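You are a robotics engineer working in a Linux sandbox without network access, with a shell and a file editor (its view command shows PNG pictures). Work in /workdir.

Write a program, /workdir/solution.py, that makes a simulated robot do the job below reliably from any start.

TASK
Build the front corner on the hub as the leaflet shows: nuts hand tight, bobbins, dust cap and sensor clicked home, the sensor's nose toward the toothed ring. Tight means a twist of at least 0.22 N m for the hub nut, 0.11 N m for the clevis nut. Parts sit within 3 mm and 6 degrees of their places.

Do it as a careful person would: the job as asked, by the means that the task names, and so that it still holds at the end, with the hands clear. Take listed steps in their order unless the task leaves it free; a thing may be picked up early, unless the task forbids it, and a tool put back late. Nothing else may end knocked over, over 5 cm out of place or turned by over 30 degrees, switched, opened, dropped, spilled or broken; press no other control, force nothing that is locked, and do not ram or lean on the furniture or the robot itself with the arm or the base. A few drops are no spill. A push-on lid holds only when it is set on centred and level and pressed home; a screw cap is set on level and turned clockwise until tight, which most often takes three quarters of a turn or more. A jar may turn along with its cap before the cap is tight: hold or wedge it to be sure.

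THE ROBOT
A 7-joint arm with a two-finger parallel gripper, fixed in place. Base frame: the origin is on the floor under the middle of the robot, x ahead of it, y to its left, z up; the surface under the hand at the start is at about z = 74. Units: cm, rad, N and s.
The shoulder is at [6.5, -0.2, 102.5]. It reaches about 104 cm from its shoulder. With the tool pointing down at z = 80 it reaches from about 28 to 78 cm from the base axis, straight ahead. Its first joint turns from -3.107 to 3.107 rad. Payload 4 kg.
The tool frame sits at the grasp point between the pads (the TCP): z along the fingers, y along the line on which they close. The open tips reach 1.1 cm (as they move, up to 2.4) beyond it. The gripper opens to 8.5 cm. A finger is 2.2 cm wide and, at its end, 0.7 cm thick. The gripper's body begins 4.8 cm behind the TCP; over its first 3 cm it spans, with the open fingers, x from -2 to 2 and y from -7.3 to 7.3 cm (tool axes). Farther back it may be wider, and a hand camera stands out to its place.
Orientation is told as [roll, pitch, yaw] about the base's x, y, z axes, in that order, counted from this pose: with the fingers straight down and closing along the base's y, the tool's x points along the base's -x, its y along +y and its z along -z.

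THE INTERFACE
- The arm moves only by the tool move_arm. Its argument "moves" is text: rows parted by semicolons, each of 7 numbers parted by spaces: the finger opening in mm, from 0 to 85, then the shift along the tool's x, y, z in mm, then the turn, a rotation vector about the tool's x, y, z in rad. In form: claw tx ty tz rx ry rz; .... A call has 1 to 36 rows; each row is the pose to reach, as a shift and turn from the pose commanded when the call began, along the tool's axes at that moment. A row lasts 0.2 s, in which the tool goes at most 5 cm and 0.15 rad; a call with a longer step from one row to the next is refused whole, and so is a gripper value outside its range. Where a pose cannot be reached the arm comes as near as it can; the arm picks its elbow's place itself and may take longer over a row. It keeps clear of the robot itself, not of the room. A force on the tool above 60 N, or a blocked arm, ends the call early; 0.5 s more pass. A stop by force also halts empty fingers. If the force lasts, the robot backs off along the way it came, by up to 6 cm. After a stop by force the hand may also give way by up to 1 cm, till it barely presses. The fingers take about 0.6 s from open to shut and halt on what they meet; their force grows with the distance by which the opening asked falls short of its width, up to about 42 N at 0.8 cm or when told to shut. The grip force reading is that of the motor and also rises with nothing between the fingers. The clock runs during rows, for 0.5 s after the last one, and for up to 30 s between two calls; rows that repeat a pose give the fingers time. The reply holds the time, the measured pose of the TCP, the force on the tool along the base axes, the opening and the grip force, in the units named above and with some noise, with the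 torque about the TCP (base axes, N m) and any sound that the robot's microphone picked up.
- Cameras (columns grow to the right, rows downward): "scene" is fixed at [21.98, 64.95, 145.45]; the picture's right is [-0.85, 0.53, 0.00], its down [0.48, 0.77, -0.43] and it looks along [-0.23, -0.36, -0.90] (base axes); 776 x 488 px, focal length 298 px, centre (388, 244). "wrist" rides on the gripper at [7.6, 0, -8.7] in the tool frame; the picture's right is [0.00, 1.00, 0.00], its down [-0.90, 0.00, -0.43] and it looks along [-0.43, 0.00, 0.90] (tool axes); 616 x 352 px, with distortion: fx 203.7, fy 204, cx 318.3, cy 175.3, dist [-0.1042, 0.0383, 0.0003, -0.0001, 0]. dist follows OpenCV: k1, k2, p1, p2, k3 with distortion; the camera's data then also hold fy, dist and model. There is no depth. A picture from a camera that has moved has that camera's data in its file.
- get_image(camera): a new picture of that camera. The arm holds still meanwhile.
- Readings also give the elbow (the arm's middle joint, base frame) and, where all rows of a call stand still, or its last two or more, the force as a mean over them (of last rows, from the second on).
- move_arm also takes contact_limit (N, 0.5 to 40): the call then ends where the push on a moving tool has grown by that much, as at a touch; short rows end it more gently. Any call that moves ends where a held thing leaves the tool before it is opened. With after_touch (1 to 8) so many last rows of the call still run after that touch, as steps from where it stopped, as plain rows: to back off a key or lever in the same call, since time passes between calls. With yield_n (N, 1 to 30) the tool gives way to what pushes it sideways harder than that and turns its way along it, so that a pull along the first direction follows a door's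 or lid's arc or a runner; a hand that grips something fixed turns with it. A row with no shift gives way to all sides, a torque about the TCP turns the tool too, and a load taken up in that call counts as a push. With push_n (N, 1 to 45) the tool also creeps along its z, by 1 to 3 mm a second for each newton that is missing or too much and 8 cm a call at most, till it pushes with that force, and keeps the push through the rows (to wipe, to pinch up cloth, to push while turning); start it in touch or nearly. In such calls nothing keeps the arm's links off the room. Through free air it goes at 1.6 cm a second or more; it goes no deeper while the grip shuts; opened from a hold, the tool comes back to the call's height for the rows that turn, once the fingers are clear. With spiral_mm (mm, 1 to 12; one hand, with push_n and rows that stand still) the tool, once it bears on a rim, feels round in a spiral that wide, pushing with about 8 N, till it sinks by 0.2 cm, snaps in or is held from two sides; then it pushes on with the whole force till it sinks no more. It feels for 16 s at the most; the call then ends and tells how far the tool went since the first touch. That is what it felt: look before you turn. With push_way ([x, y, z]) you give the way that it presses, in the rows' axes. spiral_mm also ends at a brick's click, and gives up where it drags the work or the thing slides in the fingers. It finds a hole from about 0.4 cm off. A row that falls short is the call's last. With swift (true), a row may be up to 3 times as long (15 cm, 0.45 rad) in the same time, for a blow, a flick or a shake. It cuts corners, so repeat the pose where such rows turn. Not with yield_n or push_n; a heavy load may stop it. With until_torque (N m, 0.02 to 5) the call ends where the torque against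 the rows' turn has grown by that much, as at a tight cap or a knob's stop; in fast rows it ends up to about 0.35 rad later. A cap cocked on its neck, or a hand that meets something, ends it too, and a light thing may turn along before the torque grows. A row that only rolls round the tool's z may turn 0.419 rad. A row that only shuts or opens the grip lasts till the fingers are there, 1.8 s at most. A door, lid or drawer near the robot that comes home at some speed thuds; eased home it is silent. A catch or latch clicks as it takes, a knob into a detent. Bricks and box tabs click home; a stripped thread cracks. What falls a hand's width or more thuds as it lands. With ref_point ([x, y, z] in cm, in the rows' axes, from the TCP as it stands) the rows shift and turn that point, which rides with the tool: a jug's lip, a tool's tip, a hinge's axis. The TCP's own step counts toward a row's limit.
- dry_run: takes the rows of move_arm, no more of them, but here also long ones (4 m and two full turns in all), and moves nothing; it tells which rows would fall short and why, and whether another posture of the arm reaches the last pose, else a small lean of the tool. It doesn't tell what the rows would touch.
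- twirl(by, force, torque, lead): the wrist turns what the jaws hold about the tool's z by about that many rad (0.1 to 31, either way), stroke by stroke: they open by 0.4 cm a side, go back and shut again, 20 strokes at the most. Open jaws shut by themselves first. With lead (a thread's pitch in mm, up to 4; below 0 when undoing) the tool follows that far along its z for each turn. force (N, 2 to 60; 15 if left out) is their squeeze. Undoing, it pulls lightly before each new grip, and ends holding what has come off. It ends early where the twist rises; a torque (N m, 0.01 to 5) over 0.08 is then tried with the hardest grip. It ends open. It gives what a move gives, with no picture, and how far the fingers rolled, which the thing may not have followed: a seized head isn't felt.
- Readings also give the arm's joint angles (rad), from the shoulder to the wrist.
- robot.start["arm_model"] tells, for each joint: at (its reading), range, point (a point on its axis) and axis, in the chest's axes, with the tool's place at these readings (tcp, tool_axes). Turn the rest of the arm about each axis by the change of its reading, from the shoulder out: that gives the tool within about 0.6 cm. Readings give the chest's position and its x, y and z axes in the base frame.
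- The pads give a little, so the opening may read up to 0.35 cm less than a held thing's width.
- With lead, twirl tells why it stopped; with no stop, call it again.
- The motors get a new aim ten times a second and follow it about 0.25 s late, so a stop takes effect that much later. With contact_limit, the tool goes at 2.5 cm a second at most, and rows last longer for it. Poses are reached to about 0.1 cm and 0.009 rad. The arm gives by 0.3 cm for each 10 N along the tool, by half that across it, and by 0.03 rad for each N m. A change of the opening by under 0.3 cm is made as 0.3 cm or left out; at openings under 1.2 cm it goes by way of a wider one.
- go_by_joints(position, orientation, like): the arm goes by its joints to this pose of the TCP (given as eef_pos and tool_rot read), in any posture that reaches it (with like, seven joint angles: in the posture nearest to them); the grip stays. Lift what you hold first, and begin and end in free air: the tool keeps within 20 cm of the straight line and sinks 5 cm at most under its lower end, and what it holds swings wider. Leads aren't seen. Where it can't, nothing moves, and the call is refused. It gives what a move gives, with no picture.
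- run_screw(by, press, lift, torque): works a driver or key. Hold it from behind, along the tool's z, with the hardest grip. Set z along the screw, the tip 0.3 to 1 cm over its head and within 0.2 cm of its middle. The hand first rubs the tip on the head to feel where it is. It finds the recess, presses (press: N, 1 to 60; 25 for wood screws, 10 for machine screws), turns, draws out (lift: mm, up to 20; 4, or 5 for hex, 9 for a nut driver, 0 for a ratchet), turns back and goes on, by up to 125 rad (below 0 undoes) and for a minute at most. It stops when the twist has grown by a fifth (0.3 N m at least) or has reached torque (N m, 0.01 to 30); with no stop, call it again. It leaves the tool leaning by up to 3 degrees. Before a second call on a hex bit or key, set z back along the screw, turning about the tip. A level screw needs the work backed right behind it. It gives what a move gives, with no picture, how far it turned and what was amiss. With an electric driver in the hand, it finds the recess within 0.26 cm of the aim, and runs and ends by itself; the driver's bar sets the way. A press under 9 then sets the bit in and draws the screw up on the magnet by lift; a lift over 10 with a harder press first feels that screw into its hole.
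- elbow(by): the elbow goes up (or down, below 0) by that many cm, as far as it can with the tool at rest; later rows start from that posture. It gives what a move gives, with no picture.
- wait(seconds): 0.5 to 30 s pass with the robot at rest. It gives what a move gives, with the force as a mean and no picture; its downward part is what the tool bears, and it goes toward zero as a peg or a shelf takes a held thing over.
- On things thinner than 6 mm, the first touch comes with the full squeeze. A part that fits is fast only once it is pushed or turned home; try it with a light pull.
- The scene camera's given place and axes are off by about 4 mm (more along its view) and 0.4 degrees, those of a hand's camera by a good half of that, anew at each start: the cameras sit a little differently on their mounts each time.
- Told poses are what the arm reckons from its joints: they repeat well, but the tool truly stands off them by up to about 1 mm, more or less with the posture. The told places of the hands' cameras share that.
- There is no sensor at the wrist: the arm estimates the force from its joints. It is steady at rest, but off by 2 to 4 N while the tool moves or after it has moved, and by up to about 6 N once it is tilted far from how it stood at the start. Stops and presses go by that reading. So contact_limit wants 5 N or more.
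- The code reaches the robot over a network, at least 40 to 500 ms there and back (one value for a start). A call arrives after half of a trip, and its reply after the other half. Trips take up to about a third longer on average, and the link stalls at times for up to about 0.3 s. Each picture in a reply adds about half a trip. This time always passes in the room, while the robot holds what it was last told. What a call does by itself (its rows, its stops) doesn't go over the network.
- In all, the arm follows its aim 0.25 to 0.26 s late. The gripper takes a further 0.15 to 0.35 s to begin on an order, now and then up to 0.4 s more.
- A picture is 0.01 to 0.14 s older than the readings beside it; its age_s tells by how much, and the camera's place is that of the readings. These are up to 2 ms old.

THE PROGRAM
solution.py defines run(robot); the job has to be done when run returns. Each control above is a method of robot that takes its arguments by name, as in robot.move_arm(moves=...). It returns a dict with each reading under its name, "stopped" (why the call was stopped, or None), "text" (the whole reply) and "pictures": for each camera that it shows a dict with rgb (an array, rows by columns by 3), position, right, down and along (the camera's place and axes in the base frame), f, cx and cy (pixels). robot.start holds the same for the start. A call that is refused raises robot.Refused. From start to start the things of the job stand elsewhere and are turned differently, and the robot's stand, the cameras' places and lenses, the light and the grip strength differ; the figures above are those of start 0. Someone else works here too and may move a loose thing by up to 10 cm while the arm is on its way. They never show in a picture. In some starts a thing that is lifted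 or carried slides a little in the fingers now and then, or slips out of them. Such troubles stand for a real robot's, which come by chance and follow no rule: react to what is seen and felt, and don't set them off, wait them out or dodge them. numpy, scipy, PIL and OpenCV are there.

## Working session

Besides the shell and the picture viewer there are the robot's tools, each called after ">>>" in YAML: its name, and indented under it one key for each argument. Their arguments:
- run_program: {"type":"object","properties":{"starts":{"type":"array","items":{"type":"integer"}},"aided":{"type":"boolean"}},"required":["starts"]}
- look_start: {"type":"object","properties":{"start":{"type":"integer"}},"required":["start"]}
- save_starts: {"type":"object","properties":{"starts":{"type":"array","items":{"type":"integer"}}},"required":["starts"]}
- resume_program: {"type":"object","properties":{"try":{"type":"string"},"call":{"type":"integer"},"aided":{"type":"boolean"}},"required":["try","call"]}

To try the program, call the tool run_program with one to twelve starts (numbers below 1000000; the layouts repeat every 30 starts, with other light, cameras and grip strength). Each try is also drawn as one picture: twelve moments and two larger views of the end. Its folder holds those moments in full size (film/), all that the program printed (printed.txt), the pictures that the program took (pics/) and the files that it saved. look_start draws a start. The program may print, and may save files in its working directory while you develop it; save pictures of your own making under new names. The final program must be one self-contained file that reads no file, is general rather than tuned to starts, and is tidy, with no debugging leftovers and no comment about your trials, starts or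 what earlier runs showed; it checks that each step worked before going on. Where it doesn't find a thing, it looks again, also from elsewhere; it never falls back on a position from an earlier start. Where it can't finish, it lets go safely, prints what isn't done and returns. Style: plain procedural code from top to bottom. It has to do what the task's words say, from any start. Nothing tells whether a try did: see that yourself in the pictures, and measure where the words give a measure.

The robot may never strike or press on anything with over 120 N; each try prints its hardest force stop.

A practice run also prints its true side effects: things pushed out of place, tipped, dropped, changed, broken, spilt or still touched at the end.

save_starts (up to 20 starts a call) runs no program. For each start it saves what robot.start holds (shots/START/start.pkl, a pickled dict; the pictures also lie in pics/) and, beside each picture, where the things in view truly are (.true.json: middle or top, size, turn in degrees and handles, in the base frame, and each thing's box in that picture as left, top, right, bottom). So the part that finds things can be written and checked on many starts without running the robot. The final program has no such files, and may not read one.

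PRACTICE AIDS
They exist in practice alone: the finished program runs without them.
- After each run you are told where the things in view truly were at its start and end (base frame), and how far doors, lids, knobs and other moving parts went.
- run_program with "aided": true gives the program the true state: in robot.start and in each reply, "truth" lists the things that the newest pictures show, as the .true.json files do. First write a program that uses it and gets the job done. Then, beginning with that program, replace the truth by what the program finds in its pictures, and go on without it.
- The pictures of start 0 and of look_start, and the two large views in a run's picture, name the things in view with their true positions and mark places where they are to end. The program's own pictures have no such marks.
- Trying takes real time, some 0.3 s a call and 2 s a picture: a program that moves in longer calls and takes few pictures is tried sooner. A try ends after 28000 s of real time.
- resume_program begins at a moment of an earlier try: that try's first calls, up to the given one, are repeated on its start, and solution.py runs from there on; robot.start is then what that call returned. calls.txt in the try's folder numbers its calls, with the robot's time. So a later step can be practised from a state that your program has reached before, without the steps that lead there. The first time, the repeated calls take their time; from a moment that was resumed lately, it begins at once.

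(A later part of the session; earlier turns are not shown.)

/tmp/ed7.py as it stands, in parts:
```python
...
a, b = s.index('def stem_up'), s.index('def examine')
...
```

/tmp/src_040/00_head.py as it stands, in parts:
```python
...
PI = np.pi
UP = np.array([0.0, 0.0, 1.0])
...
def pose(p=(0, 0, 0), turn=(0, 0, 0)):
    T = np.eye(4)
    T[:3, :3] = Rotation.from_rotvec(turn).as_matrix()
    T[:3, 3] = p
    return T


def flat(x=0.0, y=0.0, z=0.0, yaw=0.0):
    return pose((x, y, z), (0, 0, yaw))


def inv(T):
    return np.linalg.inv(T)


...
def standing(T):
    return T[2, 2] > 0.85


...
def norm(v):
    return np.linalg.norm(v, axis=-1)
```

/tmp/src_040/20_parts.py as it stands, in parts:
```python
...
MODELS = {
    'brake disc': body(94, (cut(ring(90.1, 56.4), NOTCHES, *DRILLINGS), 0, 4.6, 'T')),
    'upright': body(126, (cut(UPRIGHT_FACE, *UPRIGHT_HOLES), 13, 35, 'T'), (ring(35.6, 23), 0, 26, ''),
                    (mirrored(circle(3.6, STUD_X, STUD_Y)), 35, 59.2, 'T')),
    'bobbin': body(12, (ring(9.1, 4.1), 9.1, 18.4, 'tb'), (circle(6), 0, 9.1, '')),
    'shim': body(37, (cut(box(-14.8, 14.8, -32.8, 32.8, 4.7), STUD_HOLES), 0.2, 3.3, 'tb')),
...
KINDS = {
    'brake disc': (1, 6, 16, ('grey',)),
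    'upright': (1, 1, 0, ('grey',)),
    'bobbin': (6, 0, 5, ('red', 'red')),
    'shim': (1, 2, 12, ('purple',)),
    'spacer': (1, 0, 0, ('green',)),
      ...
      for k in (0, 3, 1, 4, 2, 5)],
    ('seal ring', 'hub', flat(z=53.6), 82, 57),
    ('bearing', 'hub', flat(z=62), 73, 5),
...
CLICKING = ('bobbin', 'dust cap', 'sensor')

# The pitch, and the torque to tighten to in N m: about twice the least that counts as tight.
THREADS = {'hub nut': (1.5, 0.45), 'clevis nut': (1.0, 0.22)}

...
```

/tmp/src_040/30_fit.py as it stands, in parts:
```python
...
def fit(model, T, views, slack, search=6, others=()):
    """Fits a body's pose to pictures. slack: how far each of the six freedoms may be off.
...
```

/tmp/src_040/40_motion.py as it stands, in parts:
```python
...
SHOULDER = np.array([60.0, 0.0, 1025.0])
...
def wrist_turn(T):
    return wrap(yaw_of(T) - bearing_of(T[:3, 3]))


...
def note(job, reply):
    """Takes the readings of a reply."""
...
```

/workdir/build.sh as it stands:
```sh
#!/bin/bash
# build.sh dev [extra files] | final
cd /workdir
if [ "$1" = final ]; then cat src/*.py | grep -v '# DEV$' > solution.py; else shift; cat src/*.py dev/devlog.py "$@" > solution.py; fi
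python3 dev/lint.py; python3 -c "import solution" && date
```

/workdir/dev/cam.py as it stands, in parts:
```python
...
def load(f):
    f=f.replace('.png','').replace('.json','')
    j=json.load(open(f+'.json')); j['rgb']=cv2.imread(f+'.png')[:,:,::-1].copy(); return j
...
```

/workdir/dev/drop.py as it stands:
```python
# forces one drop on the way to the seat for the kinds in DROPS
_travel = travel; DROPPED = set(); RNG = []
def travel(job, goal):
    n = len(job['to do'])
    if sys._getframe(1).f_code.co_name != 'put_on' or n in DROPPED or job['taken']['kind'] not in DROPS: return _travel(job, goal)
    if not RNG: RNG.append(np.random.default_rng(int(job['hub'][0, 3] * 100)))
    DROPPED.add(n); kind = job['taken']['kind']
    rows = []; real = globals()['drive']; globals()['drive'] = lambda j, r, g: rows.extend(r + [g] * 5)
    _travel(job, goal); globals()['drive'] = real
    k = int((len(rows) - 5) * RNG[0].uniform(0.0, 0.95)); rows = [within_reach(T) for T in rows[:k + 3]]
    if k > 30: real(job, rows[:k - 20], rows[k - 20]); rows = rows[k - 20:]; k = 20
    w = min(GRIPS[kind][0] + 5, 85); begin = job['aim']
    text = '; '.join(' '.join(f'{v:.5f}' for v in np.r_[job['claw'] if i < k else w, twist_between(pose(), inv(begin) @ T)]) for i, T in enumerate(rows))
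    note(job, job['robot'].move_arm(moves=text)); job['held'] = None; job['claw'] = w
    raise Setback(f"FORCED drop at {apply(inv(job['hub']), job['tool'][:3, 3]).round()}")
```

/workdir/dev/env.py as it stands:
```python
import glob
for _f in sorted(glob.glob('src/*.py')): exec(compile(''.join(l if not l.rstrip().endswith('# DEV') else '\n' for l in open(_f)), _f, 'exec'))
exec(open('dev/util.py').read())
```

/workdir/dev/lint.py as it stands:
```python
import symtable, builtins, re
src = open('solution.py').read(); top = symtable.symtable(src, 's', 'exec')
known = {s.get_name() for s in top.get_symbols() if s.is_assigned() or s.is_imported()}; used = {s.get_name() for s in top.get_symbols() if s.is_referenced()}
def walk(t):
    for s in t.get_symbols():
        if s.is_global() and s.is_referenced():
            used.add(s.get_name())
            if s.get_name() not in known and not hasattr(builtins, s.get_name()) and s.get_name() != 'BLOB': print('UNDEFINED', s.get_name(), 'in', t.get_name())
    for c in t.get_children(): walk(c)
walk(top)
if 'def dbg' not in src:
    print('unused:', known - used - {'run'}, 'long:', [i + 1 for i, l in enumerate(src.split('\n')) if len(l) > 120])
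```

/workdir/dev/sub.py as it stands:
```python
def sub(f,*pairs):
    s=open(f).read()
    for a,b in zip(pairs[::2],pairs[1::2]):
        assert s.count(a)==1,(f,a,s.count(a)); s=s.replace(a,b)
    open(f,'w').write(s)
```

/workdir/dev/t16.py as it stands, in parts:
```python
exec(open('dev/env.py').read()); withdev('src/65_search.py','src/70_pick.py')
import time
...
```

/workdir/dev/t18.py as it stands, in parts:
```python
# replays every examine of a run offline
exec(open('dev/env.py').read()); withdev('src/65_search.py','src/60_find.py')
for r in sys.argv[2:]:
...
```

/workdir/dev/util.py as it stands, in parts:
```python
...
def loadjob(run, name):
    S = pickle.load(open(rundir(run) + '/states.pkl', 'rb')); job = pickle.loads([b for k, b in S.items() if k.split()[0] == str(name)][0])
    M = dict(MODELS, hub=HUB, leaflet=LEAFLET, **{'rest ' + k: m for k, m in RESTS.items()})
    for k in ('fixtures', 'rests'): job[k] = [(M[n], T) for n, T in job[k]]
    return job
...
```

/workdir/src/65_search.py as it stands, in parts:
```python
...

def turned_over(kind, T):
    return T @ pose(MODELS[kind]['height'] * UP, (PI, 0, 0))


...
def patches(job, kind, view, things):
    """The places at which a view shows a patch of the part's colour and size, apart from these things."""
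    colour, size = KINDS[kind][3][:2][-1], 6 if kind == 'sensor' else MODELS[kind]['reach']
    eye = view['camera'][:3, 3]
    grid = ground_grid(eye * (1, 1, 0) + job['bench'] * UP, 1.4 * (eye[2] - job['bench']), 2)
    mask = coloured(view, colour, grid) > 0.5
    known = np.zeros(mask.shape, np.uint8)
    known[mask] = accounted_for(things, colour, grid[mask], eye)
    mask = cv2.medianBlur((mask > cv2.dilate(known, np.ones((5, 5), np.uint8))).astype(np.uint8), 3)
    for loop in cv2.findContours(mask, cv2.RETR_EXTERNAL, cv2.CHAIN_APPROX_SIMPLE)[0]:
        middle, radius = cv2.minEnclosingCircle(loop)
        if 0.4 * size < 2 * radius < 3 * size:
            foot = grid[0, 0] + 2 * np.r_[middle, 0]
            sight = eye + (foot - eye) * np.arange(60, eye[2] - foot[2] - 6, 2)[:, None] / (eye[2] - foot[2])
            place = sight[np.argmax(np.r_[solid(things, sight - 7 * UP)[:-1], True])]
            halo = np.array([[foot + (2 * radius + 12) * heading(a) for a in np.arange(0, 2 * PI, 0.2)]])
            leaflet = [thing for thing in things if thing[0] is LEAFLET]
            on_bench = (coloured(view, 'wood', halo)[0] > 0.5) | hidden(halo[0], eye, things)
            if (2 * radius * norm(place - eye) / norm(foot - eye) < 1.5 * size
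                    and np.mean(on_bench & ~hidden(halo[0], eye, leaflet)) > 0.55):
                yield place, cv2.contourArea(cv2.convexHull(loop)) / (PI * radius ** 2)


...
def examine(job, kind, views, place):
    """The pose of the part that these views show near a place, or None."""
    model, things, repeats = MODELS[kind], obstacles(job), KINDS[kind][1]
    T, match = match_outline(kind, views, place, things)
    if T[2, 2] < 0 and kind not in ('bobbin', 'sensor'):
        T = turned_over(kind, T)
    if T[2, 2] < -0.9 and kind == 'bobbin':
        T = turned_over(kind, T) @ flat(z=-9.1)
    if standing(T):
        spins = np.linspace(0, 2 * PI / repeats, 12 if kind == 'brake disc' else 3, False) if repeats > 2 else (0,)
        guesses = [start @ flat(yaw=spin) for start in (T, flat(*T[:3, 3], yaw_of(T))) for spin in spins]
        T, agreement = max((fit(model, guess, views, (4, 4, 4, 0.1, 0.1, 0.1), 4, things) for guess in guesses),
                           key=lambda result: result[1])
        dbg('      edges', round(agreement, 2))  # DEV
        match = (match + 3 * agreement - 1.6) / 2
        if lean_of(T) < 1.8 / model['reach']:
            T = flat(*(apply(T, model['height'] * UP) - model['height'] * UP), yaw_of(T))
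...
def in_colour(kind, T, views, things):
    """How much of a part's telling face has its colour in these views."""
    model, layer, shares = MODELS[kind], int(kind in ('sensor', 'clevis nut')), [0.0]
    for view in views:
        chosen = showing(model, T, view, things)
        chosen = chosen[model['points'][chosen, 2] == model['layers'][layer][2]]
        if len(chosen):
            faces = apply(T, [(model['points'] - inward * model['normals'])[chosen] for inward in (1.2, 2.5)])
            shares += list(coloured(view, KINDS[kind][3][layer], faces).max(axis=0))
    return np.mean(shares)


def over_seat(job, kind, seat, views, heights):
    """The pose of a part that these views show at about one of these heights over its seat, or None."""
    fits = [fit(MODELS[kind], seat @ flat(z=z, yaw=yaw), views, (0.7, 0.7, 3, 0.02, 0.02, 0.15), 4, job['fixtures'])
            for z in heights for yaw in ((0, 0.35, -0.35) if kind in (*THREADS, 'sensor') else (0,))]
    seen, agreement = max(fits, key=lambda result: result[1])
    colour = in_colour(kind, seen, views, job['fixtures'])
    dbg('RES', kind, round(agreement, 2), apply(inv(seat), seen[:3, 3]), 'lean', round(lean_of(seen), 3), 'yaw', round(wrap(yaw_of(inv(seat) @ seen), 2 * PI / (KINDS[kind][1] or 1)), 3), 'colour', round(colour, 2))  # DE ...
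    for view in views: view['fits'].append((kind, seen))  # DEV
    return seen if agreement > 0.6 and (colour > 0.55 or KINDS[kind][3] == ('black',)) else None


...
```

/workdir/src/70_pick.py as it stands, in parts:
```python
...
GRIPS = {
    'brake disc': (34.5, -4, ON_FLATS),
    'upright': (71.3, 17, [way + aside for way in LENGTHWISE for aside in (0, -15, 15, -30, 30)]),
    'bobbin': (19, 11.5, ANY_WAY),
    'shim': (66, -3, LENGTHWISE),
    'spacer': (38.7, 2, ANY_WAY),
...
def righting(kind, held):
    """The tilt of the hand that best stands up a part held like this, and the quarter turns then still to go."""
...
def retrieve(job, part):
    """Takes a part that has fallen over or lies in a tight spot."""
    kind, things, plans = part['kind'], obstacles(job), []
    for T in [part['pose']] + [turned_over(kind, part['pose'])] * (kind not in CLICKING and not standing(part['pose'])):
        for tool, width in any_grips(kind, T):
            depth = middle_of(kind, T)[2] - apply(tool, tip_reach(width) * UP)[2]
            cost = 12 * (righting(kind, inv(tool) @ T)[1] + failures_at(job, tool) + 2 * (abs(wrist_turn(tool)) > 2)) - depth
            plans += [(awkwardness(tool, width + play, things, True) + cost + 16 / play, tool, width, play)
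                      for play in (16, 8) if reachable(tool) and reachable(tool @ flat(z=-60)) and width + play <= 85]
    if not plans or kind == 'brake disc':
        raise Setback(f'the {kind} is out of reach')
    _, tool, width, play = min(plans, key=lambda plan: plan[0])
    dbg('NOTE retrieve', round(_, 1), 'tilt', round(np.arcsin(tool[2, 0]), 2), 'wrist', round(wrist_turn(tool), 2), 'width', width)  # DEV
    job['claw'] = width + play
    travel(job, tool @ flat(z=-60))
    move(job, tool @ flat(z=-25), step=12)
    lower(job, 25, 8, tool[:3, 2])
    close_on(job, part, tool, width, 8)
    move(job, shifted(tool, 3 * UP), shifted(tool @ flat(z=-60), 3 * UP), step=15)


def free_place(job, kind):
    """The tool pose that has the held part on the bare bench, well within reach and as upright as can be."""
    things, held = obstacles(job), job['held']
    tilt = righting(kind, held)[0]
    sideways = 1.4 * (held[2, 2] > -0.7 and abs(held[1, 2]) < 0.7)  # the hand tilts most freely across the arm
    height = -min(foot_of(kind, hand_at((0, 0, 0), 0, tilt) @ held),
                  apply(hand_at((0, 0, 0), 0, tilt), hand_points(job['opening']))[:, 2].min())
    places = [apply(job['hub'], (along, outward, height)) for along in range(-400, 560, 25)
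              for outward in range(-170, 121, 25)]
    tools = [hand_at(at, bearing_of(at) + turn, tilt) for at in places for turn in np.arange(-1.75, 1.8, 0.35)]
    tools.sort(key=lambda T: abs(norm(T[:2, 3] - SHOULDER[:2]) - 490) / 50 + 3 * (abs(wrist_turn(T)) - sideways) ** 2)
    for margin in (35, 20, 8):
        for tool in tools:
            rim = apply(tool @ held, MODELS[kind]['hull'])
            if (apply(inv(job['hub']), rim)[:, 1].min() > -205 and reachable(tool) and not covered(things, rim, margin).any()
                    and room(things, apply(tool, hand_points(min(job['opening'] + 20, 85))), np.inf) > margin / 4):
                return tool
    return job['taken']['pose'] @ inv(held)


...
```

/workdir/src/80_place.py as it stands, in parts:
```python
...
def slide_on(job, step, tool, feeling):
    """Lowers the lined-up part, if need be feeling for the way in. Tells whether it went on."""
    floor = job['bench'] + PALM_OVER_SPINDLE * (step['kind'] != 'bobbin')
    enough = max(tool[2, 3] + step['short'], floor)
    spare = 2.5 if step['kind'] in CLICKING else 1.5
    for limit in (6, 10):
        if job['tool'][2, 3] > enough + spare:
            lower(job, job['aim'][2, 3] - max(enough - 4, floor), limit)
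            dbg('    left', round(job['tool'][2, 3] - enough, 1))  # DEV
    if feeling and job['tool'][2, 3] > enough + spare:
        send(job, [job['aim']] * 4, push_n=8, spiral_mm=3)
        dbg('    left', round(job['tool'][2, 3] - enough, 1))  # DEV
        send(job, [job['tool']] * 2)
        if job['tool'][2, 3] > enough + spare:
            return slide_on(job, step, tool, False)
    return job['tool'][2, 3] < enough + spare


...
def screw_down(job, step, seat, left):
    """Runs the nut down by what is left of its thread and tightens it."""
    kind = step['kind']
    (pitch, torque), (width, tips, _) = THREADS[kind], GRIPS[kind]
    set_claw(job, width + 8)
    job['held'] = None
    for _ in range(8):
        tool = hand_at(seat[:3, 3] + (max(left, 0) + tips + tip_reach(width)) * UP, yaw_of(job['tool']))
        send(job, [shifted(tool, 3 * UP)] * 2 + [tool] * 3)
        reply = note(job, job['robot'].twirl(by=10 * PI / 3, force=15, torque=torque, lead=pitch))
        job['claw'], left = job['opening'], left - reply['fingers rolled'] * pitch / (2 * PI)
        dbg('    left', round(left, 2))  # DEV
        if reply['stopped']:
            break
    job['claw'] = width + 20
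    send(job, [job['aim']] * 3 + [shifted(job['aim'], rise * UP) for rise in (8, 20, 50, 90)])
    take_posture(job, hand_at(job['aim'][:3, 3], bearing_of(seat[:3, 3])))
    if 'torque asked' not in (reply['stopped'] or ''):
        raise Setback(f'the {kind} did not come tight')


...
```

```bash
cd /workdir && python3 - <<'E'
import sys; sys.path.insert(0,'dev')
from sub import sub
sub('src/20_parts.py',"('seal ring', 'hub', flat(z=53.6), 82, 57)","('seal ring', 'hub', flat(z=53.6), 82, 48)",
"""# The pitch, and the torque to tighten to in N m: about twice the least that counts as tight.
THREADS = {'hub nut': (1.5, 0.45), 'clevis nut': (1.0, 0.22)}""",
"""# The pitch, and the least torque that counts as tight in N m.
THREADS = {'hub nut': (1.5, 0.22), 'clevis nut': (1.0, 0.11)}""")
sub('src/80_place.py',
"""    spare = 2.5 if step['kind'] in CLICKING else 1.5
""","""    spare = 5 if step['kind'] == 'seal ring' else 2.5 if step['kind'] in CLICKING else 1.5
""",
'''    """Runs the nut down by what is left of its thread and tightens it."""
''','''    """Runs the nut down by what is left of its thread and tightens it, with less to spare if the fingers slip."""
''',
"(pitch, torque), (width, tips, _) = THREADS[kind], GRIPS[kind]","(pitch, tight), (width, tips, _) = THREADS[kind], GRIPS[kind]",
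"""        reply = note(job, job['robot'].twirl(""","""        torque = tight * (2.05 if left > -1 else 1.45)
        reply = note(job, job['robot'].twirl(""")
sub('src/65_search.py',
"""def turned_over(kind, T):
    return T @ pose(MODELS[kind]['height'] * UP, (PI, 0, 0))
""","""def telling_layer(kind):
    return int(kind in ('sensor', 'clevis nut'))


def turned_over(T, bottom, top):
    return T @ pose((bottom + top) * UP, (PI, 0, 0))
""",
"""    if T[2, 2] < 0 and kind not in ('bobbin', 'sensor'):
        T = turned_over(kind, T)
    if T[2, 2] < -0.9 and kind == 'bobbin':
        T = turned_over(kind, T) @ flat(z=-9.1)
""","""    face = model['layers'][telling_layer(kind)][1:3]
    if T[2, 2] < -0.9 if kind == 'bobbin' else kind != 'sensor' and (inv(T) @ views[1]['camera'])[2, 3] < 0:
        T = turned_over(T, *face)
""",
"""            T = turned_over(kind, T) @ flat(z=-9.1)
    else:""","""            T = turned_over(T, *face)
    else:""",
"""        T = turned_over(kind, T)
    over =""","""        T = turned_over(T, *face)
    over =""",
"MODELS[kind], int(kind in ('sensor', 'clevis nut')), [0.0]","MODELS[kind], telling_layer(kind), [0.0]",
"KINDS[kind][3][:2][-1], 6 if","KINDS[kind][3][telling_layer(kind)], 6 if",
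"""    fits = [fit(MODELS[kind], seat @ flat(z=z, yaw=yaw), views, (0.7, 0.7, 3, 0.02, 0.02, 0.15), 4, job['fixtures'])
""","""    lean = 0.02 if len(views) == 1 else 0.08
    fits = [fit(MODELS[kind], seat @ flat(z=z, yaw=yaw), views, (0.7, 0.7, 3, lean, lean, 0.15), 4, job['fixtures'])
""")
sub('src/70_pick.py',
"""    for T in [part['pose']] + [turned_over(kind, part['pose'])] * (kind not in CLICKING and not standing(part['pose'])):
""","""    either_way_up = kind not in (*CLICKING, 'upright') and not standing(part['pose'])
    for T in [part['pose']] + either_way_up * [turned_over(part['pose'], 0, MODELS[kind]['height'])]:
""",
"""    tilt = righting(kind, held)[0]
""","""    tilt, turns = righting(kind, held)
""",
"""    tools.sort(key=lambda T: abs(norm(T[:2, 3] - SHOULDER[:2]) - 490) / 50 + 3 * (abs(wrist_turn(T)) - sideways) ** 2)
""","""    tools.sort(key=lambda T: abs(norm(T[:2, 3] - SHOULDER[:2]) - 490) / 50 + 3 * (abs(wrist_turn(T)) - sideways) ** 2
               - turns * min(norm((T - job['hub'])[:2, 3]), 300) / 30)
""")
E
bash build.sh dev; cat dev/t18.py; ./R 041_start46 | grep "^15" | cut -c1000-
```

```text
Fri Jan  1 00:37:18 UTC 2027
# replays every examine of a run offline
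exec(open('dev/env.py').read()); withdev('src/65_search.py','src/60_find.py')
for r in sys.argv[2:]:
    R=pickle.load(open(rundir(r)+'/views.pkl','rb')); pics=[]; done=[]
    def V(i): return dict(R[i],image=cv2.imdecode(R[i]['image'],-1).astype(np.float32),clear=cv2.imdecode(R[i]['clear'],-1))
    for l in open(rundir(r)+'/log.txt'):
        if l.startswith('== '): job=loadjob(r,l.split()[1]); k=job['to do'][0]['kind']; L=[p for p in job['loose'] if p['kind']==k][:1]; job['loose']=[p for p in job['loose'] if not any(p is q for q in L)]
        if m:=re.search(r'picture (\d+)',l): pics.append(int(m[1]))
        if l.startswith('NOTE examine') and re.search(sys.argv[1],l):
            at=np.array([float(x) for x in re.search(r'at \[(.*?)\]',l)[1].split()])
            if sum(norm(at-d)<5 for d in done)>1: continue
            done.append(at); out=[]
            def dbg(*a): out.append(re.sub(r' +',' ',' '.join(map(str,a))))
            views=[V(i) for i in pics[-3:]]; examine(job,k,views,apply(job['hub'],at)+(0,0,4))
            j=dict(job,loose=list(job['loose']),rests=[]); update_stock(j,views)
            print(pics[-3],re.sub(r' +',' ',l[12:-1]),'->',' '.join(out).replace('NOTE ','').replace('np.float64','')[:170])
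ne sensor 0.68 at [185 4 9.] [-0.99 -0.11 -0 ] over 0.8 #571 retrieve 11.9 tilt 0.3 wrist 1.76 width 15.8 #579 lay tilt 0.3 wrist -1.4 [ 431 -109 8.] -0.0 #594 examine sensor 0.72 at [ 448 -115 7.] [ 0.87 -0.49 0 ] over -0.7 #594 retrieve 1.9 tilt -0.45 wrist -1.37 width 15.8 H0.85[-1.8 0.3 -48 -19] (0.42 0.2) #602 lay tilt 1.17 wrist 1.35 [181 11 0.] 1.0 H0.86[7.1 -1.6 218 -12] (0.94 -0.0) L-0.1 =0.9(0.1 0.4 1.3) yaw-0.001 T1.2 snap T-0.2 =0.87(0.4 0.6 0.3) yaw0.004 
```

```bash
cd /workdir && python3 - <<'E'
import sys; sys.path.insert(0,'dev')
from sub import sub
sub('src/65_search.py',
"""    if T[2, 2] < -0.9 if kind == 'bobbin' else kind != 'sensor' and (inv(T) @ views[1]['camera'])[2, 3] < 0:
""","""    from_below = (inv(T) @ views[1]['camera'])[2, 3] < 0  # most outlines do not tell the two faces apart
    if from_below and kind != 'sensor' and (kind != 'bobbin' or T[2, 2] < -0.9):
""")
E
timeout 550 python3 dev/t18.py "bearing (0.[2-9]|1)" 041_start45 041_start57 2>&1 | cut -c1-260
```

```text
97  bearing 0.3 at [35. 63. 68.] [-0.03 -0.06 1. ] over 59.8 ->  edges 0.94 examine bearing 1.11 at [33. 62. 58.] [0.19 0.04 0.98] over 45.9
124  bearing 0.26 at [42. 1. 69.] [-0.15 0.99 0. ] over 41.9 ->  edges 0.16 [-0.2 0.97 0.12] examine bearing 0.09 at [40. 3. 82.] [-0.21 0.98 0. ] over 54.5
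130  bearing 0.31 at [34. 63. 68.] [-0. 0. 1.] over 61.3 ->  edges 0.95 examine bearing 1.12 at [33. 62. 57.] [0.19 0.04 0.98] over 45.8
42  bearing 0.27 at [-161. -167. 15.] [ 0. -0.08 1. ] over 6.6 ->  edges 0.97 examine bearing 1.15 at [-161. -167. 5.] [0. 0. 1.] over -1.1
45  bearing 0.59 at [ 15. -126. 6.] [0. 0. 1.] over -0.6 ->  edges 0.78 examine bearing 0.37 at [ 15. -125. 4.] [-0.03 -0.12 0.99] over -6.0
55  bearing 0.3 at [ 67. -114. 16.] [ 0.03 -0.09 1. ] over 6.6 ->  edges 0.98 examine bearing 1.17 at [ 66. -115. 6.] [0. 0. 1.] over -0.7 stock bearing 1 [((0.92), 66, -114), ((0.74), 66, -115), ((0.61), 66, -114), ((0.55), -160, -167)
70  bearing 0.57 at [-161. -168. 6.] [0. 0. 1.] over -0.6 ->  edges 0.92 examine bearing 1.06 at [-161. -168. 6.] [0. 0. 1.] over -0.5 stock bearing 1 [((0.96), -160, -167), ((0.94), -160, -167), ((0.89), -160, -167), ((0.68), 66, 
97  bearing 0.33 at [ 67. -114. 16.] [ 0.05 -0.1 0.99] over 6.4 ->  edges 0.96 examine bearing 1.13 at [ 67. -115. 6.] [0. 0. 1.] over -0.7
112  bearing 0.26 at [60. 18. 83.] [-0.24 -0.97 0. ] over 55.5 ->  edges 0.14 [-0.21 -0.98 0.03] examine bearing 0.23 at [61. 18. 83.] [-0.21 -0.98 0. ] over 55.1
```

```bash
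cd /workdir && sed -i "s/or job\['taken'\]\['kind'\] not in DROPS/or 20 - n not in DROPS/" dev/drop.py && cat > /tmp/stop.py <<'E'
STOP = 19; DROPS = (3, 10, 12, 13, 14, 15, 16, 17, 18)
E
bash build.sh dev dev/drop.py /tmp/stop.py
```

```text
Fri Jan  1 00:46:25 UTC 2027
```

>>> run_program:
  starts: [47,48,50,58]

```text
start 47: the program ran to its end; ended at 633 s after 305 calls; force stops 0; side effects: none; picture: runs/042_start47/film.png
truly, at the start (base frame, cm): floating brake disc middle [25.4, 53.7, 75.8], turned -31.0 degrees; seal ring middle [15.4, 33.9, 74.4], turned -36.0 degrees; wheel bearing middle [22.7, 28.8, 74.6], turned -169.0 degrees; bearing spacer middle [58.4, 37.4, 74.7], turned -91.0 degrees; front upright middle [74.3, 24.9, 76.9], turned -23.0 degrees; wheel bearing middle [47.8, 44.9, 74.6], turned 44.0 degrees; toothed speed ring middle [38.5, 15.2, 74.5], turned -54.0 degrees; camber shim middle [59.0, 24.3, 75.3], turned 49.0 degrees; ball joint clevis middle [47.8, 4.1, 74.6], turned 54.0 degrees; drive bobbin middle [0.1, 49.4, 75.4], turned -38.0 degrees; drive bobbin middle [3.4, 46.8, 75.4], turned -38.0 degrees; drive bobbin middle [6.7, 44.3, 75.4], turned -38.0 degrees; drive bobbin middle [2.7, 52.7, 75.4], turned -38.0 degrees; drive bobbin middle [6.0, 50.2, 75.4], turned -38.0 degrees; drive bobbin middle [9.3, 47.6, 75.4], turned -38.0 degrees; hub nut middle [44.2, 11.0, 74.6], turned -45.0 degrees
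truly, at the end (base frame, cm): floating brake disc middle [37.5, 37.5, 78.4], turned -45.0 degrees; wheel bearing middle [37.5, 37.5, 80.8], turned -168.0 degrees; bearing spacer middle [37.5, 37.5, 82.2], turned -84.0 degrees; front upright middle [60.4, 39.8, 75.8], turned -41.0 degrees; wheel bearing middle [47.7, 45.1, 74.6], turned 43.0 degrees; toothed speed ring middle [38.5, 15.2, 74.5], turned -54.0 degrees; camber shim middle [56.7, 21.9, 74.8], turned 56.0 degrees; ball joint clevis middle [47.8, 4.1, 74.6], turned 54.0 degrees; drive bobbin middle [33.5, 33.5, 78.7], turned -69.0 degrees; drive bobbin middle [36.0, 42.9, 78.7], turned -68.0 degrees; drive bobbin middle [38.9, 32.1, 78.7], turned -38.0 degrees; drive bobbin middle [42.9, 36.0, 78.7], turned -68.0 degrees; drive bobbin middle [41.4, 41.4, 78.7], turned -65.0 degrees; drive bobbin middle [32.1, 38.9, 78.7], turned -65.0 degrees; hub nut middle [44.2, 11.0, 74.6], turned -45.0 degrees; dust cap middle [46.7, 17.1, 74.7], turned -16.0 degrees
Setback: FORCED drop at [-141.  -29.  100.].
Setback: FORCED drop at [103.  51. 171.].
Setback: no upright is to be seen.
Stopped: the upright could not be fitted.
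Not fitted: upright, bearing, toothed ring, hub nut, dust cap, sensor, shim, clevis, clevis nut, clevis nut

start 48: the program ran to its end; ended at 1240 s after 606 calls; force stops 0; side effects: none; picture: runs/042_start48/film.png
truly, at the start (base frame, cm): floating brake disc middle [21.3, 61.7, 75.8], turned -42.0 degrees; seal ring middle [18.4, 43.0, 74.4], turned 145.0 degrees; wheel bearing middle [23.6, 50.4, 74.6], turned -36.0 degrees; bearing spacer middle [43.8, 3.9, 74.7], turned -130.0 degrees; front upright middle [71.4, 16.4, 76.9], turned -30.0 degrees; wheel bearing middle [30.4, 22.8, 74.6], turned 1.0 degrees; toothed speed ring middle [39.1, 17.1, 74.5], turned -74.0 degrees; camber shim middle [61.5, 9.1, 75.3], turned 37.0 degrees; ball joint clevis middle [67.9, 2.3, 74.6], turned 33.0 degrees; drive bobbin middle [-0.8, 57.5, 75.4], turned -58.0 degrees; drive bobbin middle [1.4, 53.9, 75.4], turned -58.0 degrees; drive bobbin middle [3.6, 50.3, 75.4], turned -58.0 degrees; drive bobbin middle [5.0, 56.1, 75.4], turned -58.0 degrees; drive bobbin middle [7.2, 52.5, 75.4], turned -58.0 degrees; hub nut middle [47.5, 9.5, 74.6], turned -50.0 degrees; dust cap middle [48.5, 22.1, 74.7], turned 0.0 degrees
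truly, at the end (base frame, cm): floating brake disc middle [37.5, 37.5, 78.4], turned -45.0 degrees; wheel bearing middle [37.5, 37.5, 83.5], turned -5.0 degrees; front upright middle [38.4, 36.7, 83.1], turned -46.0 degrees; toothed speed ring middle [37.5, 37.5, 84.7], turned -69.0 degrees; camber shim middle [30.1, 34.9, 78.8], turned 131.0 degrees; ball joint clevis middle [67.9, 2.3, 74.6], turned 33.0 degrees; drive bobbin middle [38.9, 32.1, 78.7], turned -58.0 degrees; drive bobbin middle [42.9, 36.0, 78.7], turned -118.0 degrees; drive bobbin middle [32.1, 38.9, 78.7], turned -73.0 degrees; drive bobbin middle [33.5, 33.5, 78.7], turned -28.0 degrees; drive bobbin middle [41.4, 41.4, 78.7], turned 79.0 degrees; drive bobbin middle [36.0, 42.9, 78.7], turned -58.0 degrees; hub nut middle [37.5, 37.5, 85.9], turned 15.0 degrees; dust cap middle [37.5, 37.5, 87.2], turned 40.0 degrees; speed sensor middle [40.5, 34.6, 84.3], turned -46.0 degrees; clevis nut middle [50.7, -0.4, 74.5], turned -55.0 degrees
Setback: FORCED drop at [-212.  -35.  100.].
Setback: FORCED drop at [338.  78. 105.].
Setback: FORCED drop at [ 128. -110.  101.].
Setback: FORCED drop at [ 234. -111.   98.].
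Setback: FORCED drop at [186. -31.  56.].
Setback: FORCED drop at [ 44.   0. 164.].
Setback: FORCED drop at [-72.  -0. 155.].
Setback: the fingers met something on their way to the shim.
Setback: the fingers met something on their way to the shim.
Setback: the fingers met something on their way to the shim.
Setback: the fingers met something on their way to the shim.
Setback: the fingers met something on their way to the shim.
Stopped: the shim could not be fitted.
Not fitted: shim, clevis, clevis nut, clevis nut

start 50: the program ran to its end; ended at 694 s after 394 calls; force stops 0; side effects: none; picture: runs/042_start50/film.png
truly, at the start (base frame, cm): floating brake disc middle [15.4, 63.0, 75.8], turned -44.0 degrees; seal ring middle [10.6, 40.8, 74.4], turned -24.0 degrees; wheel bearing middle [18.0, 35.6, 74.6], turned -50.0 degrees; bearing spacer middle [29.5, 52.3, 74.7], turned 95.0 degrees; front upright middle [63.6, 22.8, 76.9], turned 159.0 degrees; wheel bearing middle [28.2, 31.2, 74.6], turned 178.0 degrees; toothed speed ring middle [32.4, 19.9, 74.5], turned -29.0 degrees; camber shim middle [62.2, 6.7, 75.3], turned 34.0 degrees; ball joint clevis middle [50.4, 5.1, 74.6], turned -58.0 degrees; drive bobbin middle [-1.0, 54.7, 75.4], turned -48.0 degrees; drive bobbin middle [1.8, 51.6, 75.4], turned -48.0 degrees; drive bobbin middle [4.6, 48.4, 75.4], turned -48.0 degrees; drive bobbin middle [2.1, 57.5, 75.4], turned -48.0 degrees; drive bobbin middle [4.9, 54.4, 75.4], turned -48.0 degrees; drive bobbin middle [7.7, 51.2, 75.4], turned -48.0 degrees; hub nut middle [41.0, 11.8, 74.6], turned 140.0 degrees
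truly, at the end (base frame, cm): floating brake disc middle [37.5, 37.5, 78.4], turned 15.0 degrees; wheel bearing middle [37.4, 37.5, 80.8], turned -66.0 degrees; bearing spacer middle [37.5, 37.5, 82.2], turned 93.0 degrees; front upright middle [52.1, 26.3, 76.9], turned -141.0 degrees; wheel bearing middle [28.2, 31.2, 74.6], turned 178.0 degrees; toothed speed ring middle [32.4, 19.9, 74.5], turned -29.0 degrees; camber shim middle [62.2, 6.7, 75.3], turned 34.0 degrees; ball joint clevis middle [50.4, 5.1, 74.6], turned -58.0 degrees; drive bobbin middle [32.1, 38.9, 78.7], turned -109.0 degrees; drive bobbin middle [38.9, 32.1, 78.7], turned -48.0 degrees; drive bobbin middle [42.9, 36.0, 78.7], turned -124.0 degrees; drive bobbin middle [33.5, 33.5, 78.7], turned -19.0 degrees; drive bobbin middle [41.4, 41.4, 78.7], turned -47.0 degrees; drive bobbin middle [36.0, 42.9, 78.7], turned -49.0 degrees; hub nut middle [41.0, 11.8, 74.6], turned 140.0 degrees; dust cap middle [41.4, 18.7, 74.7], turned -65.0 degrees
Setback: FORCED drop at [-92.  12. 102.].
Setback: the fingers did not close well on the bobbin.
Setback: the seal ring slipped out of the fingers.
Setback: the seal ring slipped out of the fingers.
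Setback: the seal ring slipped out of the fingers.
Setback: FORCED drop at [159.  40. 139.].
Setback: no upright is to be seen.
Stopped: the upright could not be fitted.
Not fitted: upright, bearing, toothed ring, hub nut, dust cap, sensor, shim, clevis, clevis nut, clevis nut

start 58: the program ran to its end; ended at 682 s after 385 calls; force stops 0; side effects: none; picture: runs/042_start58/film.png
truly, at the start (base frame, cm): floating brake disc middle [28.5, 65.6, 75.8], turned -35.0 degrees; seal ring middle [21.9, 50.0, 74.4], turned -22.0 degrees; wheel bearing middle [34.6, 33.5, 74.6], turned -59.0 degrees; bearing spacer middle [44.0, 26.4, 74.7], turned -36.0 degrees; front upright middle [79.4, 21.7, 76.9], turned 105.0 degrees; wheel bearing middle [35.0, 47.4, 74.6], turned -164.0 degrees; toothed speed ring middle [50.2, 20.4, 74.5], turned 9.0 degrees; camber shim middle [72.6, 9.3, 75.3], turned 49.0 degrees; ball joint clevis middle [70.6, -5.5, 74.6], turned 180.0 degrees; drive bobbin middle [6.9, 56.8, 75.4], turned -34.0 degrees; drive bobbin middle [10.4, 54.5, 75.4], turned -34.0 degrees; drive bobbin middle [13.9, 52.2, 75.4], turned -34.0 degrees; drive bobbin middle [9.2, 60.3, 75.4], turned -34.0 degrees; drive bobbin middle [12.7, 58.0, 75.4], turned -34.0 degrees; drive bobbin middle [16.2, 55.7, 75.4], turned -34.0 degrees; hub nut middle [55.4, 12.6, 74.6], turned -21.0 degrees
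truly, at the end (base frame, cm): floating brake disc middle [48.1, 41.0, 78.4], turned -105.0 degrees; wheel bearing middle [29.4, 34.2, 74.6], turned 34.0 degrees; bearing spacer middle [48.1, 41.0, 82.2], turned -35.0 degrees; front upright middle [39.7, 31.7, 77.6], turned -58.0 degrees; wheel bearing middle [48.1, 41.0, 80.8], turned 117.0 degrees; toothed speed ring middle [50.2, 20.4, 74.5], turned 9.0 degrees; camber shim middle [72.6, 9.3, 75.3], turned 49.0 degrees; ball joint clevis middle [70.6, -5.5, 74.6], turned 180.0 degrees; drive bobbin middle [44.1, 37.1, 78.7], turned -139.0 degrees; drive bobbin middle [49.5, 35.6, 78.7], turned -18.0 degrees; drive bobbin middle [46.6, 46.4, 78.7], turned 26.0 degrees; drive bobbin middle [42.7, 42.5, 78.7], turned -33.0 degrees; drive bobbin middle [52.0, 45.0, 78.7], turned 71.0 degrees; drive bobbin middle [53.5, 39.6, 78.7], turned -34.0 degrees; hub nut middle [55.4, 12.6, 74.6], turned -21.0 degrees; dust cap middle [63.8, 28.7, 74.7], turned -51.0 degrees
Setback: FORCED drop at [-300.  -96.   99.].
Setback: the seal ring does not sit on its seat.
Setback: the seal ring slipped out of the fingers.
Setback: the seal ring slipped out of the fingers.
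Setback: FORCED drop at [ -4.   2. 187.].
Setback: no upright is to be seen.
Stopped: the upright could not be fitted.
Not fitted: upright, bearing, toothed ring, hub nut, dust cap, sensor, shim, clevis, clevis nut, clevis nut
```

```bash
cd /workdir; ./R 042 | grep  "^####\|!!\|^7" | cut -c1-900;  for d in runs/042*; do echo $d; awk '/^== 7 /,/^== 8 /' $d/log.txt | grep "lower<slide_on\|RES seal\|slide_on<" | sed 's/  */ /g; s/M=[^ ]* //; s/q=[^ ]* //' | cut -c1-130| head -8; done
```

```text
##### runs/042_start47
3 bobbin: #85 !! FORCED drop at [-141 -29 100.] #99 examine bobbin 0.87 at [-179 -64 8.] [ 0.9 -0.07 0.44] over -1.5 #99 retrieve 12.0 tilt 0.6 wrist 1.04 width 19 H0.82[-8.4 2.4 393 -356] (0.49 0.4) #106 lay tilt -0.84 wrist -0.53 [295 -77 0.] 1.0 h L0.2 T1.5 snap T0.2 =0.99(-0.0 0.3 1.0) 
7 seal ring: h H0.97[-0.1 -0.2 22 54] (0.97 -0.3) L-4.2 =0.97(0.5 0.2 -1.4) 
10 upright: #244 !! FORCED drop at [103 51 171.] =0.25c0.26(0.5 0.3 12.9) #258 stock shim 1 [] #276 examine upright 0.33 at [136 179 41.] [ 0.22 -0.03 0.98] over -1.7 #288 stock sensor 1 [(1.03, 251, -13)] #300 !! no upright is to be seen
##### runs/042_start48
3 bobbin: #86 !! FORCED drop at [-212 -35 100.] #112 examine bobbin 0.89 at [-365 17 9.] [-0.99 -0.16 0 ] over -0.2 #112 retrieve 7.1 tilt 0.0 wrist -0.52 width 18.4 #119 lay tilt 0.0 wrist 0.0 [ 431 -177 9.] 0.0 #134 examine bobbin 0.85 at [ 426 -169 9.] [-0.64 0.77 -0 ] over 0.0 #134 retrieve 0.9 tilt -0.45 wrist 1.54 width 19 h #142 lay tilt 1.12 wrist -1.39 [ 415 -156 0.] 1.0 h L0.7 T1.6 snap T0.0 =0.98(-0.4 0.1 0.2) 
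7 seal ring: H0.96[0.8 -1.6 32 46] (0.96 0.1) H0.98[0.8 -1.7 38 31] (0.97 -0.0) L-5.1 =1.0(0.3 -0.2 2.2) 
10 upright: #279 !! FORCED drop at [338 78 105.] #293 examine upright 0.97 at [377 90 29.] [0 0 1.] over -0.4 h L-0.5 =1.0(-0.2 0.6 -0.7) 
12 toothed ring: #328 !! FORCED drop at [ 128 -110 101.] #342 examine toothed ring 1.08 at [ 160 -129 5.] [0 0 1.] over -0.3 h L-0.0 =0.81(-0.2 0.3 -1.5) 
13 hub nut: #363 !! FORCED drop at [ 234 -111 98.] #377 examine hub nut 0.95 at [ 275 -121 6.] [0 0 1.] over -0.2 h L-0.2 L3.8 L1.3 L0.37 =0.88(-0.2 -0.2 -0.2) 
14 dust cap: #405 !! FORCED drop at [186 -31 56.] #419 examine dust cap 1.04 at [185 -29 7.] [0 0 1.] over 0.0 H0.97[-0.3 1.2 -15 -8] (0.97 0.3) L-0.2 T1.3 snap T-0.4 =0.97(-0.3 -0.3 -0.5) 
15 sensor: #446 !! FORCED drop at [ 44 0 164.] =0.27c0.0(-0.3 0.8 1.9) lean0.028 yaw-0.283 #466 examine sensor 0.73 at [ 134 -157 8.] [-0.98 -0.2 0 ] over -0.2 #466 retrieve 2.6 tilt -0.45 wrist 1.99 width 15.8 H0.75[-2.4 1.7 -41 25] (0.27 -0.2) #473 lay tilt 1.16 wrist -1.34 [-159 -33 -0.] 1.0 H0.87[6.7 -1.2 204 -11] (0.96 0.1) L0.2 =0.97(0.4 0.5 0.2) yaw-0.002 T1.3 snap T0.2 =0.96(0.6 0.1 -0.8) yaw0.001 
16 shim: #506 !! FORCED drop at [-72 -0 155.] =0.44c0.0(-1.1 -0.2 0.2) lean0.226 #526 examine shim 1.14 at [-34 -70 48.] [0 0 1.] over 46.7 #526 retrieve 127.0 tilt 0.3 wrist -1.84 width 66 #530 !! the fingers met something on their way to the shim #544 examine shim 1.14 at [-34 -71 48.] [0 0 1.] over 46.8 #544 retrieve 127.7 tilt 0.0 wrist 1.31 width 66 #548 !! the fingers met something on their way to the shim #562 examine shim 1.1 at [-34 -71 48.] [0 0 1.] over 46.9 #562 retrieve 128.4 tilt 0.0 wrist -1.83 width 66 #566 !! the fingers met something on their way to the shim #580 examine shim 1.15 at [-34 -70 48.] [0 0 1.] over 46.8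 #580 retrieve 131.2 tilt -0.45 wrist 1.3 width 66 #584 !! the fingers met something on their way to the shim #598 examine shim 1.13 at [-34 -71 48.] [0 0 1.] over 46.9 #598 retrieve 138.8 tilt 0.3 wrist -1.84 width 66 #602 !! the fingers met something on the
##### runs/042_start50
3 bobbin: #94 !! FORCED drop at [-92 12 102.] #108 examine bobbin 0.74 at [-188 -32 9.] [ 0.92 0.28 -0.27] over -2.5 #108 retrieve 5.7 tilt 0.0 wrist 1.42 width 19 #113 !! the fingers did not close well on the bobbin #127 examine bobbin 0.79 at [-215 57 9.] [ 0.97 -0.24 -0 ] over -0.5 #127 retrieve 7.3 tilt 0.0 wrist 0.9 width 19 #135 lay tilt -0.0 wrist -1.4 [ 487 -182 9.] -0.0 #144 stock clevis nut 1 [(1.19, 436, -92), (1.01, 436, -92)] #150 examine bobbin 0.73 at [ 482 -174 9.] [-0.76 0.65 -0 ] over 0.0 #150 retrieve 1.2 tilt -0.45 wrist 1.79 width 19 H1.0[-1.4 1.8 23 2] (1.0 -0.7) #157 lay tilt 1.12 wrist -1.4 [-237 -82 -0.] 1.0 H0.88[-1.6 1.7 -18 -1] (0.87 -0.4) L0.4 T1.3 snap T0.1 =1.0(-0.1 0.1 -2.6) 
7 seal ring: h L6.2 L5.5 #257 !! the seal ring slipped out of the fingers =0.67(0.4 -0.4 50.0) lean0.13 #272 !! the seal ring slipped out of the fingers =0.85(-0.2 0.2 49.4) lean0.164 #287 !! the seal ring slipped out of the fingers =0.83(-0.5 0.2 -0.5) lean0.044 =0.99(0.1 -1.3 -4.1) 
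10 upright: thud #339 !! FORCED drop at [159 40 139.] #347 stock dust cap 1 [] #353 examine upright 0.3 at [184 37 32.] [-0.13 -0.01 0.99] over -1.8 #365 stock clevis nut 2 [(0.51, 430, -139)] #389 !! no upright is to be seen
##### runs/042_start58
3 bobbin: #85 !! FORCED drop at [-300 -96 99.] #99 examine bobbin 0.84 at [-371 -146 22.] [-0.98 -0.22 0 ] over 13.5 #99 retrieve 7.1 tilt 0.0 wrist -0.47 width 18.4 #106 lay tilt 0.0 wrist 0.0 [ 333 -150 9.] 0.0 #121 examine bobbin 0.79 at [ 324 -146 8.] [-0.81 0.58 -0 ] over -0.8 #121 retrieve 0.9 tilt -0.45 wrist 1.57 width 19 H0.96[-1.4 2.6 28 -1] (0.96 -0.4) #128 lay tilt 1.12 wrist -1.41 [-159 -136 -0.] 1.0 H0.94[-1.5 1.4 -30 -11] (0.94 -0.3) L0.4 T1.2 snap T0.0 =1.0(-0.1 -0.1 -1.7) 
7 seal ring: h L6.5 L4.2 =0.21c0.53(1.6 -0.3 6.6) =0.31c0.47(-0.9 -0.2 3.4) lean0.101 #234 !! the seal ring does not sit on its seat #249 examine seal ring -0.4 at [ 253 -159 -20.] [0.08 1 0 ] over -45.2 #255 examine seal ring 0.82 at [ 0 0 112.] [0 0.24 0.97] over 103.8 #262 !! the seal ring slipped out of the fingers =0.86(-0.2 0.2 48.7) lean0.175 #277 !! the seal ring slipped out of the fingers =0.84(-0.0 0.2 -0.7) lean0.044 =0.98c0.65(-0.1 -1.4 -4.2) 
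10 upright: #324 !! FORCED drop at [ -4 2 187.] =0.25c0.27(-0.7 -1.4 7.3) lean0.056 #338 stock bearing 1 [] #344 examine upright -0.41 at [ -37 -206 62.] [0.02 0.06 1 ] over 30.2 #380 !! no upright is to be seen
runs/042_start47
 #205 t=419 lower<slide_on p=-0.1,-0.1,121.9 w=-0.05 F=-1.0,0.1,1.1 o=49.0 g=27 
RES seal ring 0.97 [ 0.53 0.22 -1.42] lean 0.012 yaw -0.0 colour 0.9
runs/042_start48
 #239 t=436 lower<slide_on p=0.1,-0.0,120.3 w=-0.04 F=-0.4,-0.1,0.6 o=48.8 g=21 
RES seal ring 1.0 [ 0.31 -0.16 2.17] lean 0.016 yaw 0.0 colour 0.98
runs/042_start50
 #255 t=462 lower<slide_on p=-0.4,0.4,131.4 w=-0.10 F=1.3,0.4,-0.1 o=49.0 g=16 stopped in row 5: touch
 #256 t=463 lower<slide_on p=-0.2,0.6,130.7 w=-0.10 F=0.6,0.9,0.2 o=49.0 g=16 stopped in row 2: touch
RES seal ring 0.67 [ 0.43 -0.41 50.02] lean 0.13 yaw 0.002 colour 1.0
RES seal ring 0.85 [-0.19 0.22 49.39] lean 0.164 yaw 0.003 colour 1.0
RES seal ring 0.83 [-0.48 0.22 -0.5 ] lean 0.044 yaw -0.0 colour 0.92
RES seal ring 0.99 [ 0.06 -1.33 -4.07] lean 0.006 yaw 0.0 colour 0.7
runs/042_start58
 #224 t=411 lower<slide_on p=0.1,0.7,132.0 w=0.01 F=0.4,0.5,-0.9 o=48.8 g=22 stopped in row 5: touch
 #225 t=412 lower<slide_on p=0.1,1.4,129.7 w=0.02 F=1.0,0.8,-2.1 o=48.4 g=20 stopped in row 2: touch
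RES seal ring 0.21 [ 1.56 -0.35 6.58] lean 0.005 yaw -0.001 colour 0.53
RES seal ring 0.31 [-0.86 -0.19 3.39] lean 0.101 yaw -0.001 colour 0.47
RES seal ring 0.86 [-0.17 0.19 48.72] lean 0.175 yaw -0.005 colour 1.0
RES seal ring 0.84 [-0.01 0.19 -0.65] lean 0.044 yaw -0.0 colour 0.93
RES seal ring 0.98 [-0.09 -1.44 -4.25] lean 0.003 yaw -0.0 colour 0.65
```

```bash
cd /workdir && cat > dev/t20.py <<'E'
# close-look heights per kind
exec(open('dev/env.py').read())
import collections
rows=collections.defaultdict(dict)
for d in sorted(glob.glob('runs/037*')+glob.glob('runs/04*')):
    r=d[5:]; R=pickle.load(open(d+'/views.pkl','rb')); job=loadjob(r,0)
    for v in R:
        if v['tag'].startswith('look_closely'):
            for k,T in v['fits']: rows[k].setdefault(r,T[2,3]-job['bench']-KINDS[k][2])
for k,x in rows.items(): a=np.array(list(x.values())); print(f'{k:13s} {np.median(a):5.2f} {a.std():.2f}',' '.join(f'{z:4.1f}' for z in a))
E
python3 dev/t20.py; for k in "seal ring" bearing spacer "toothed ring" "hub nut" "dust cap" bobbin sensor "clevis nut"; do echo -n "$k: "; grep -h -A1 "held $k" runs/037*/log.txt runs/04*/log.txt | grep closely | sed 's/.*\[//; s/\]//' | awk '{x+=$1; z+=$3; xx+=$1*$1; n++} END {printf "n %d x %.2f sd %.2f z %.2f\n", n, x/n, sqrt(xx/n-x*x/n/n), z/n}'; done
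```

```text
brake disc    -0.46 0.21 -0.4 -0.6 -0.4 -0.4 -0.5 -0.4 -0.5 -0.5 -0.5 -0.5 -0.3 -0.2 -0.2 -0.8 -0.7 -1.1
bobbin        -0.25 0.36 -0.2 -0.0 -0.3 -0.2 -0.7 -0.4  0.1  0.1 -0.5 -0.6  0.2  0.5 -0.1 -0.3 -0.8 -0.8
seal ring     -0.96 0.42 -0.7 -0.8 -0.9 -0.7 -1.3 -1.1 -0.9 -1.0 -1.0 -1.3 -0.8 -0.3 -1.1 -1.0 -2.1 -1.8
bearing       -1.26 0.35 -1.3 -1.2 -1.7 -1.5 -1.2 -1.9 -0.9 -1.0 -1.2 -1.2 -0.8 -0.9 -1.3 -1.4 -1.8 -2.0
spacer         0.32 0.44  0.2  0.3  0.4  0.4 -0.4 -0.0  0.3  0.5  0.2  0.6  0.6  0.3  0.3  0.4 -1.2 -0.3
upright       -0.48 0.21 -0.3 -0.5 -0.4 -0.7 -0.6 -0.8 -0.8 -0.4 -0.5 -0.2 -0.4 -0.3 -0.3 -0.6 -0.8 -1.0
toothed ring  -0.12 0.22  0.0 -0.0 -0.2 -0.4 -0.3 -0.1 -0.1  0.4 -0.2
hub nut       -0.68 0.23 -0.7 -0.7 -0.6 -1.2 -1.1 -0.8 -0.5 -0.5 -0.7
dust cap      -0.60 0.21 -0.6 -0.6 -0.5 -1.2 -0.8 -0.5 -0.6 -0.7 -0.8
sensor        -0.33 0.22 -0.3 -0.4  0.0 -0.7 -0.6 -0.1 -0.3 -0.1 -0.4
shim          -0.34 0.14 -0.4 -0.3 -0.6 -0.0 -0.3 -0.3 -0.2 -0.3 -0.5
clevis        -0.39 0.27 -0.4 -0.3 -0.2 -1.1 -0.5 -0.6 -0.3 -0.2
clevis nut    -0.01 0.07  0.1 -0.2 -0.0 -0.0  0.0
seal ring: n 21 x -0.22 sd 0.62 z 0.09
bearing: n 30 x -0.23 sd 0.25 z -0.23
spacer: n 15 x -0.54 sd 0.22 z 0.36
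toothed ring: n 13 x 0.09 sd 0.24 z -0.28
hub nut: n 10 x -0.43 sd 0.28 z 0.02
dust cap: n 10 x -0.12 sd 0.33 z -0.09
bobbin: n 115 x 0.06 sd 0.38 z 0.20
sensor: n 21 x -0.07 sd 0.17 z 0.04
clevis nut: n 14 x -0.00 sd 0.40 z -0.03
```

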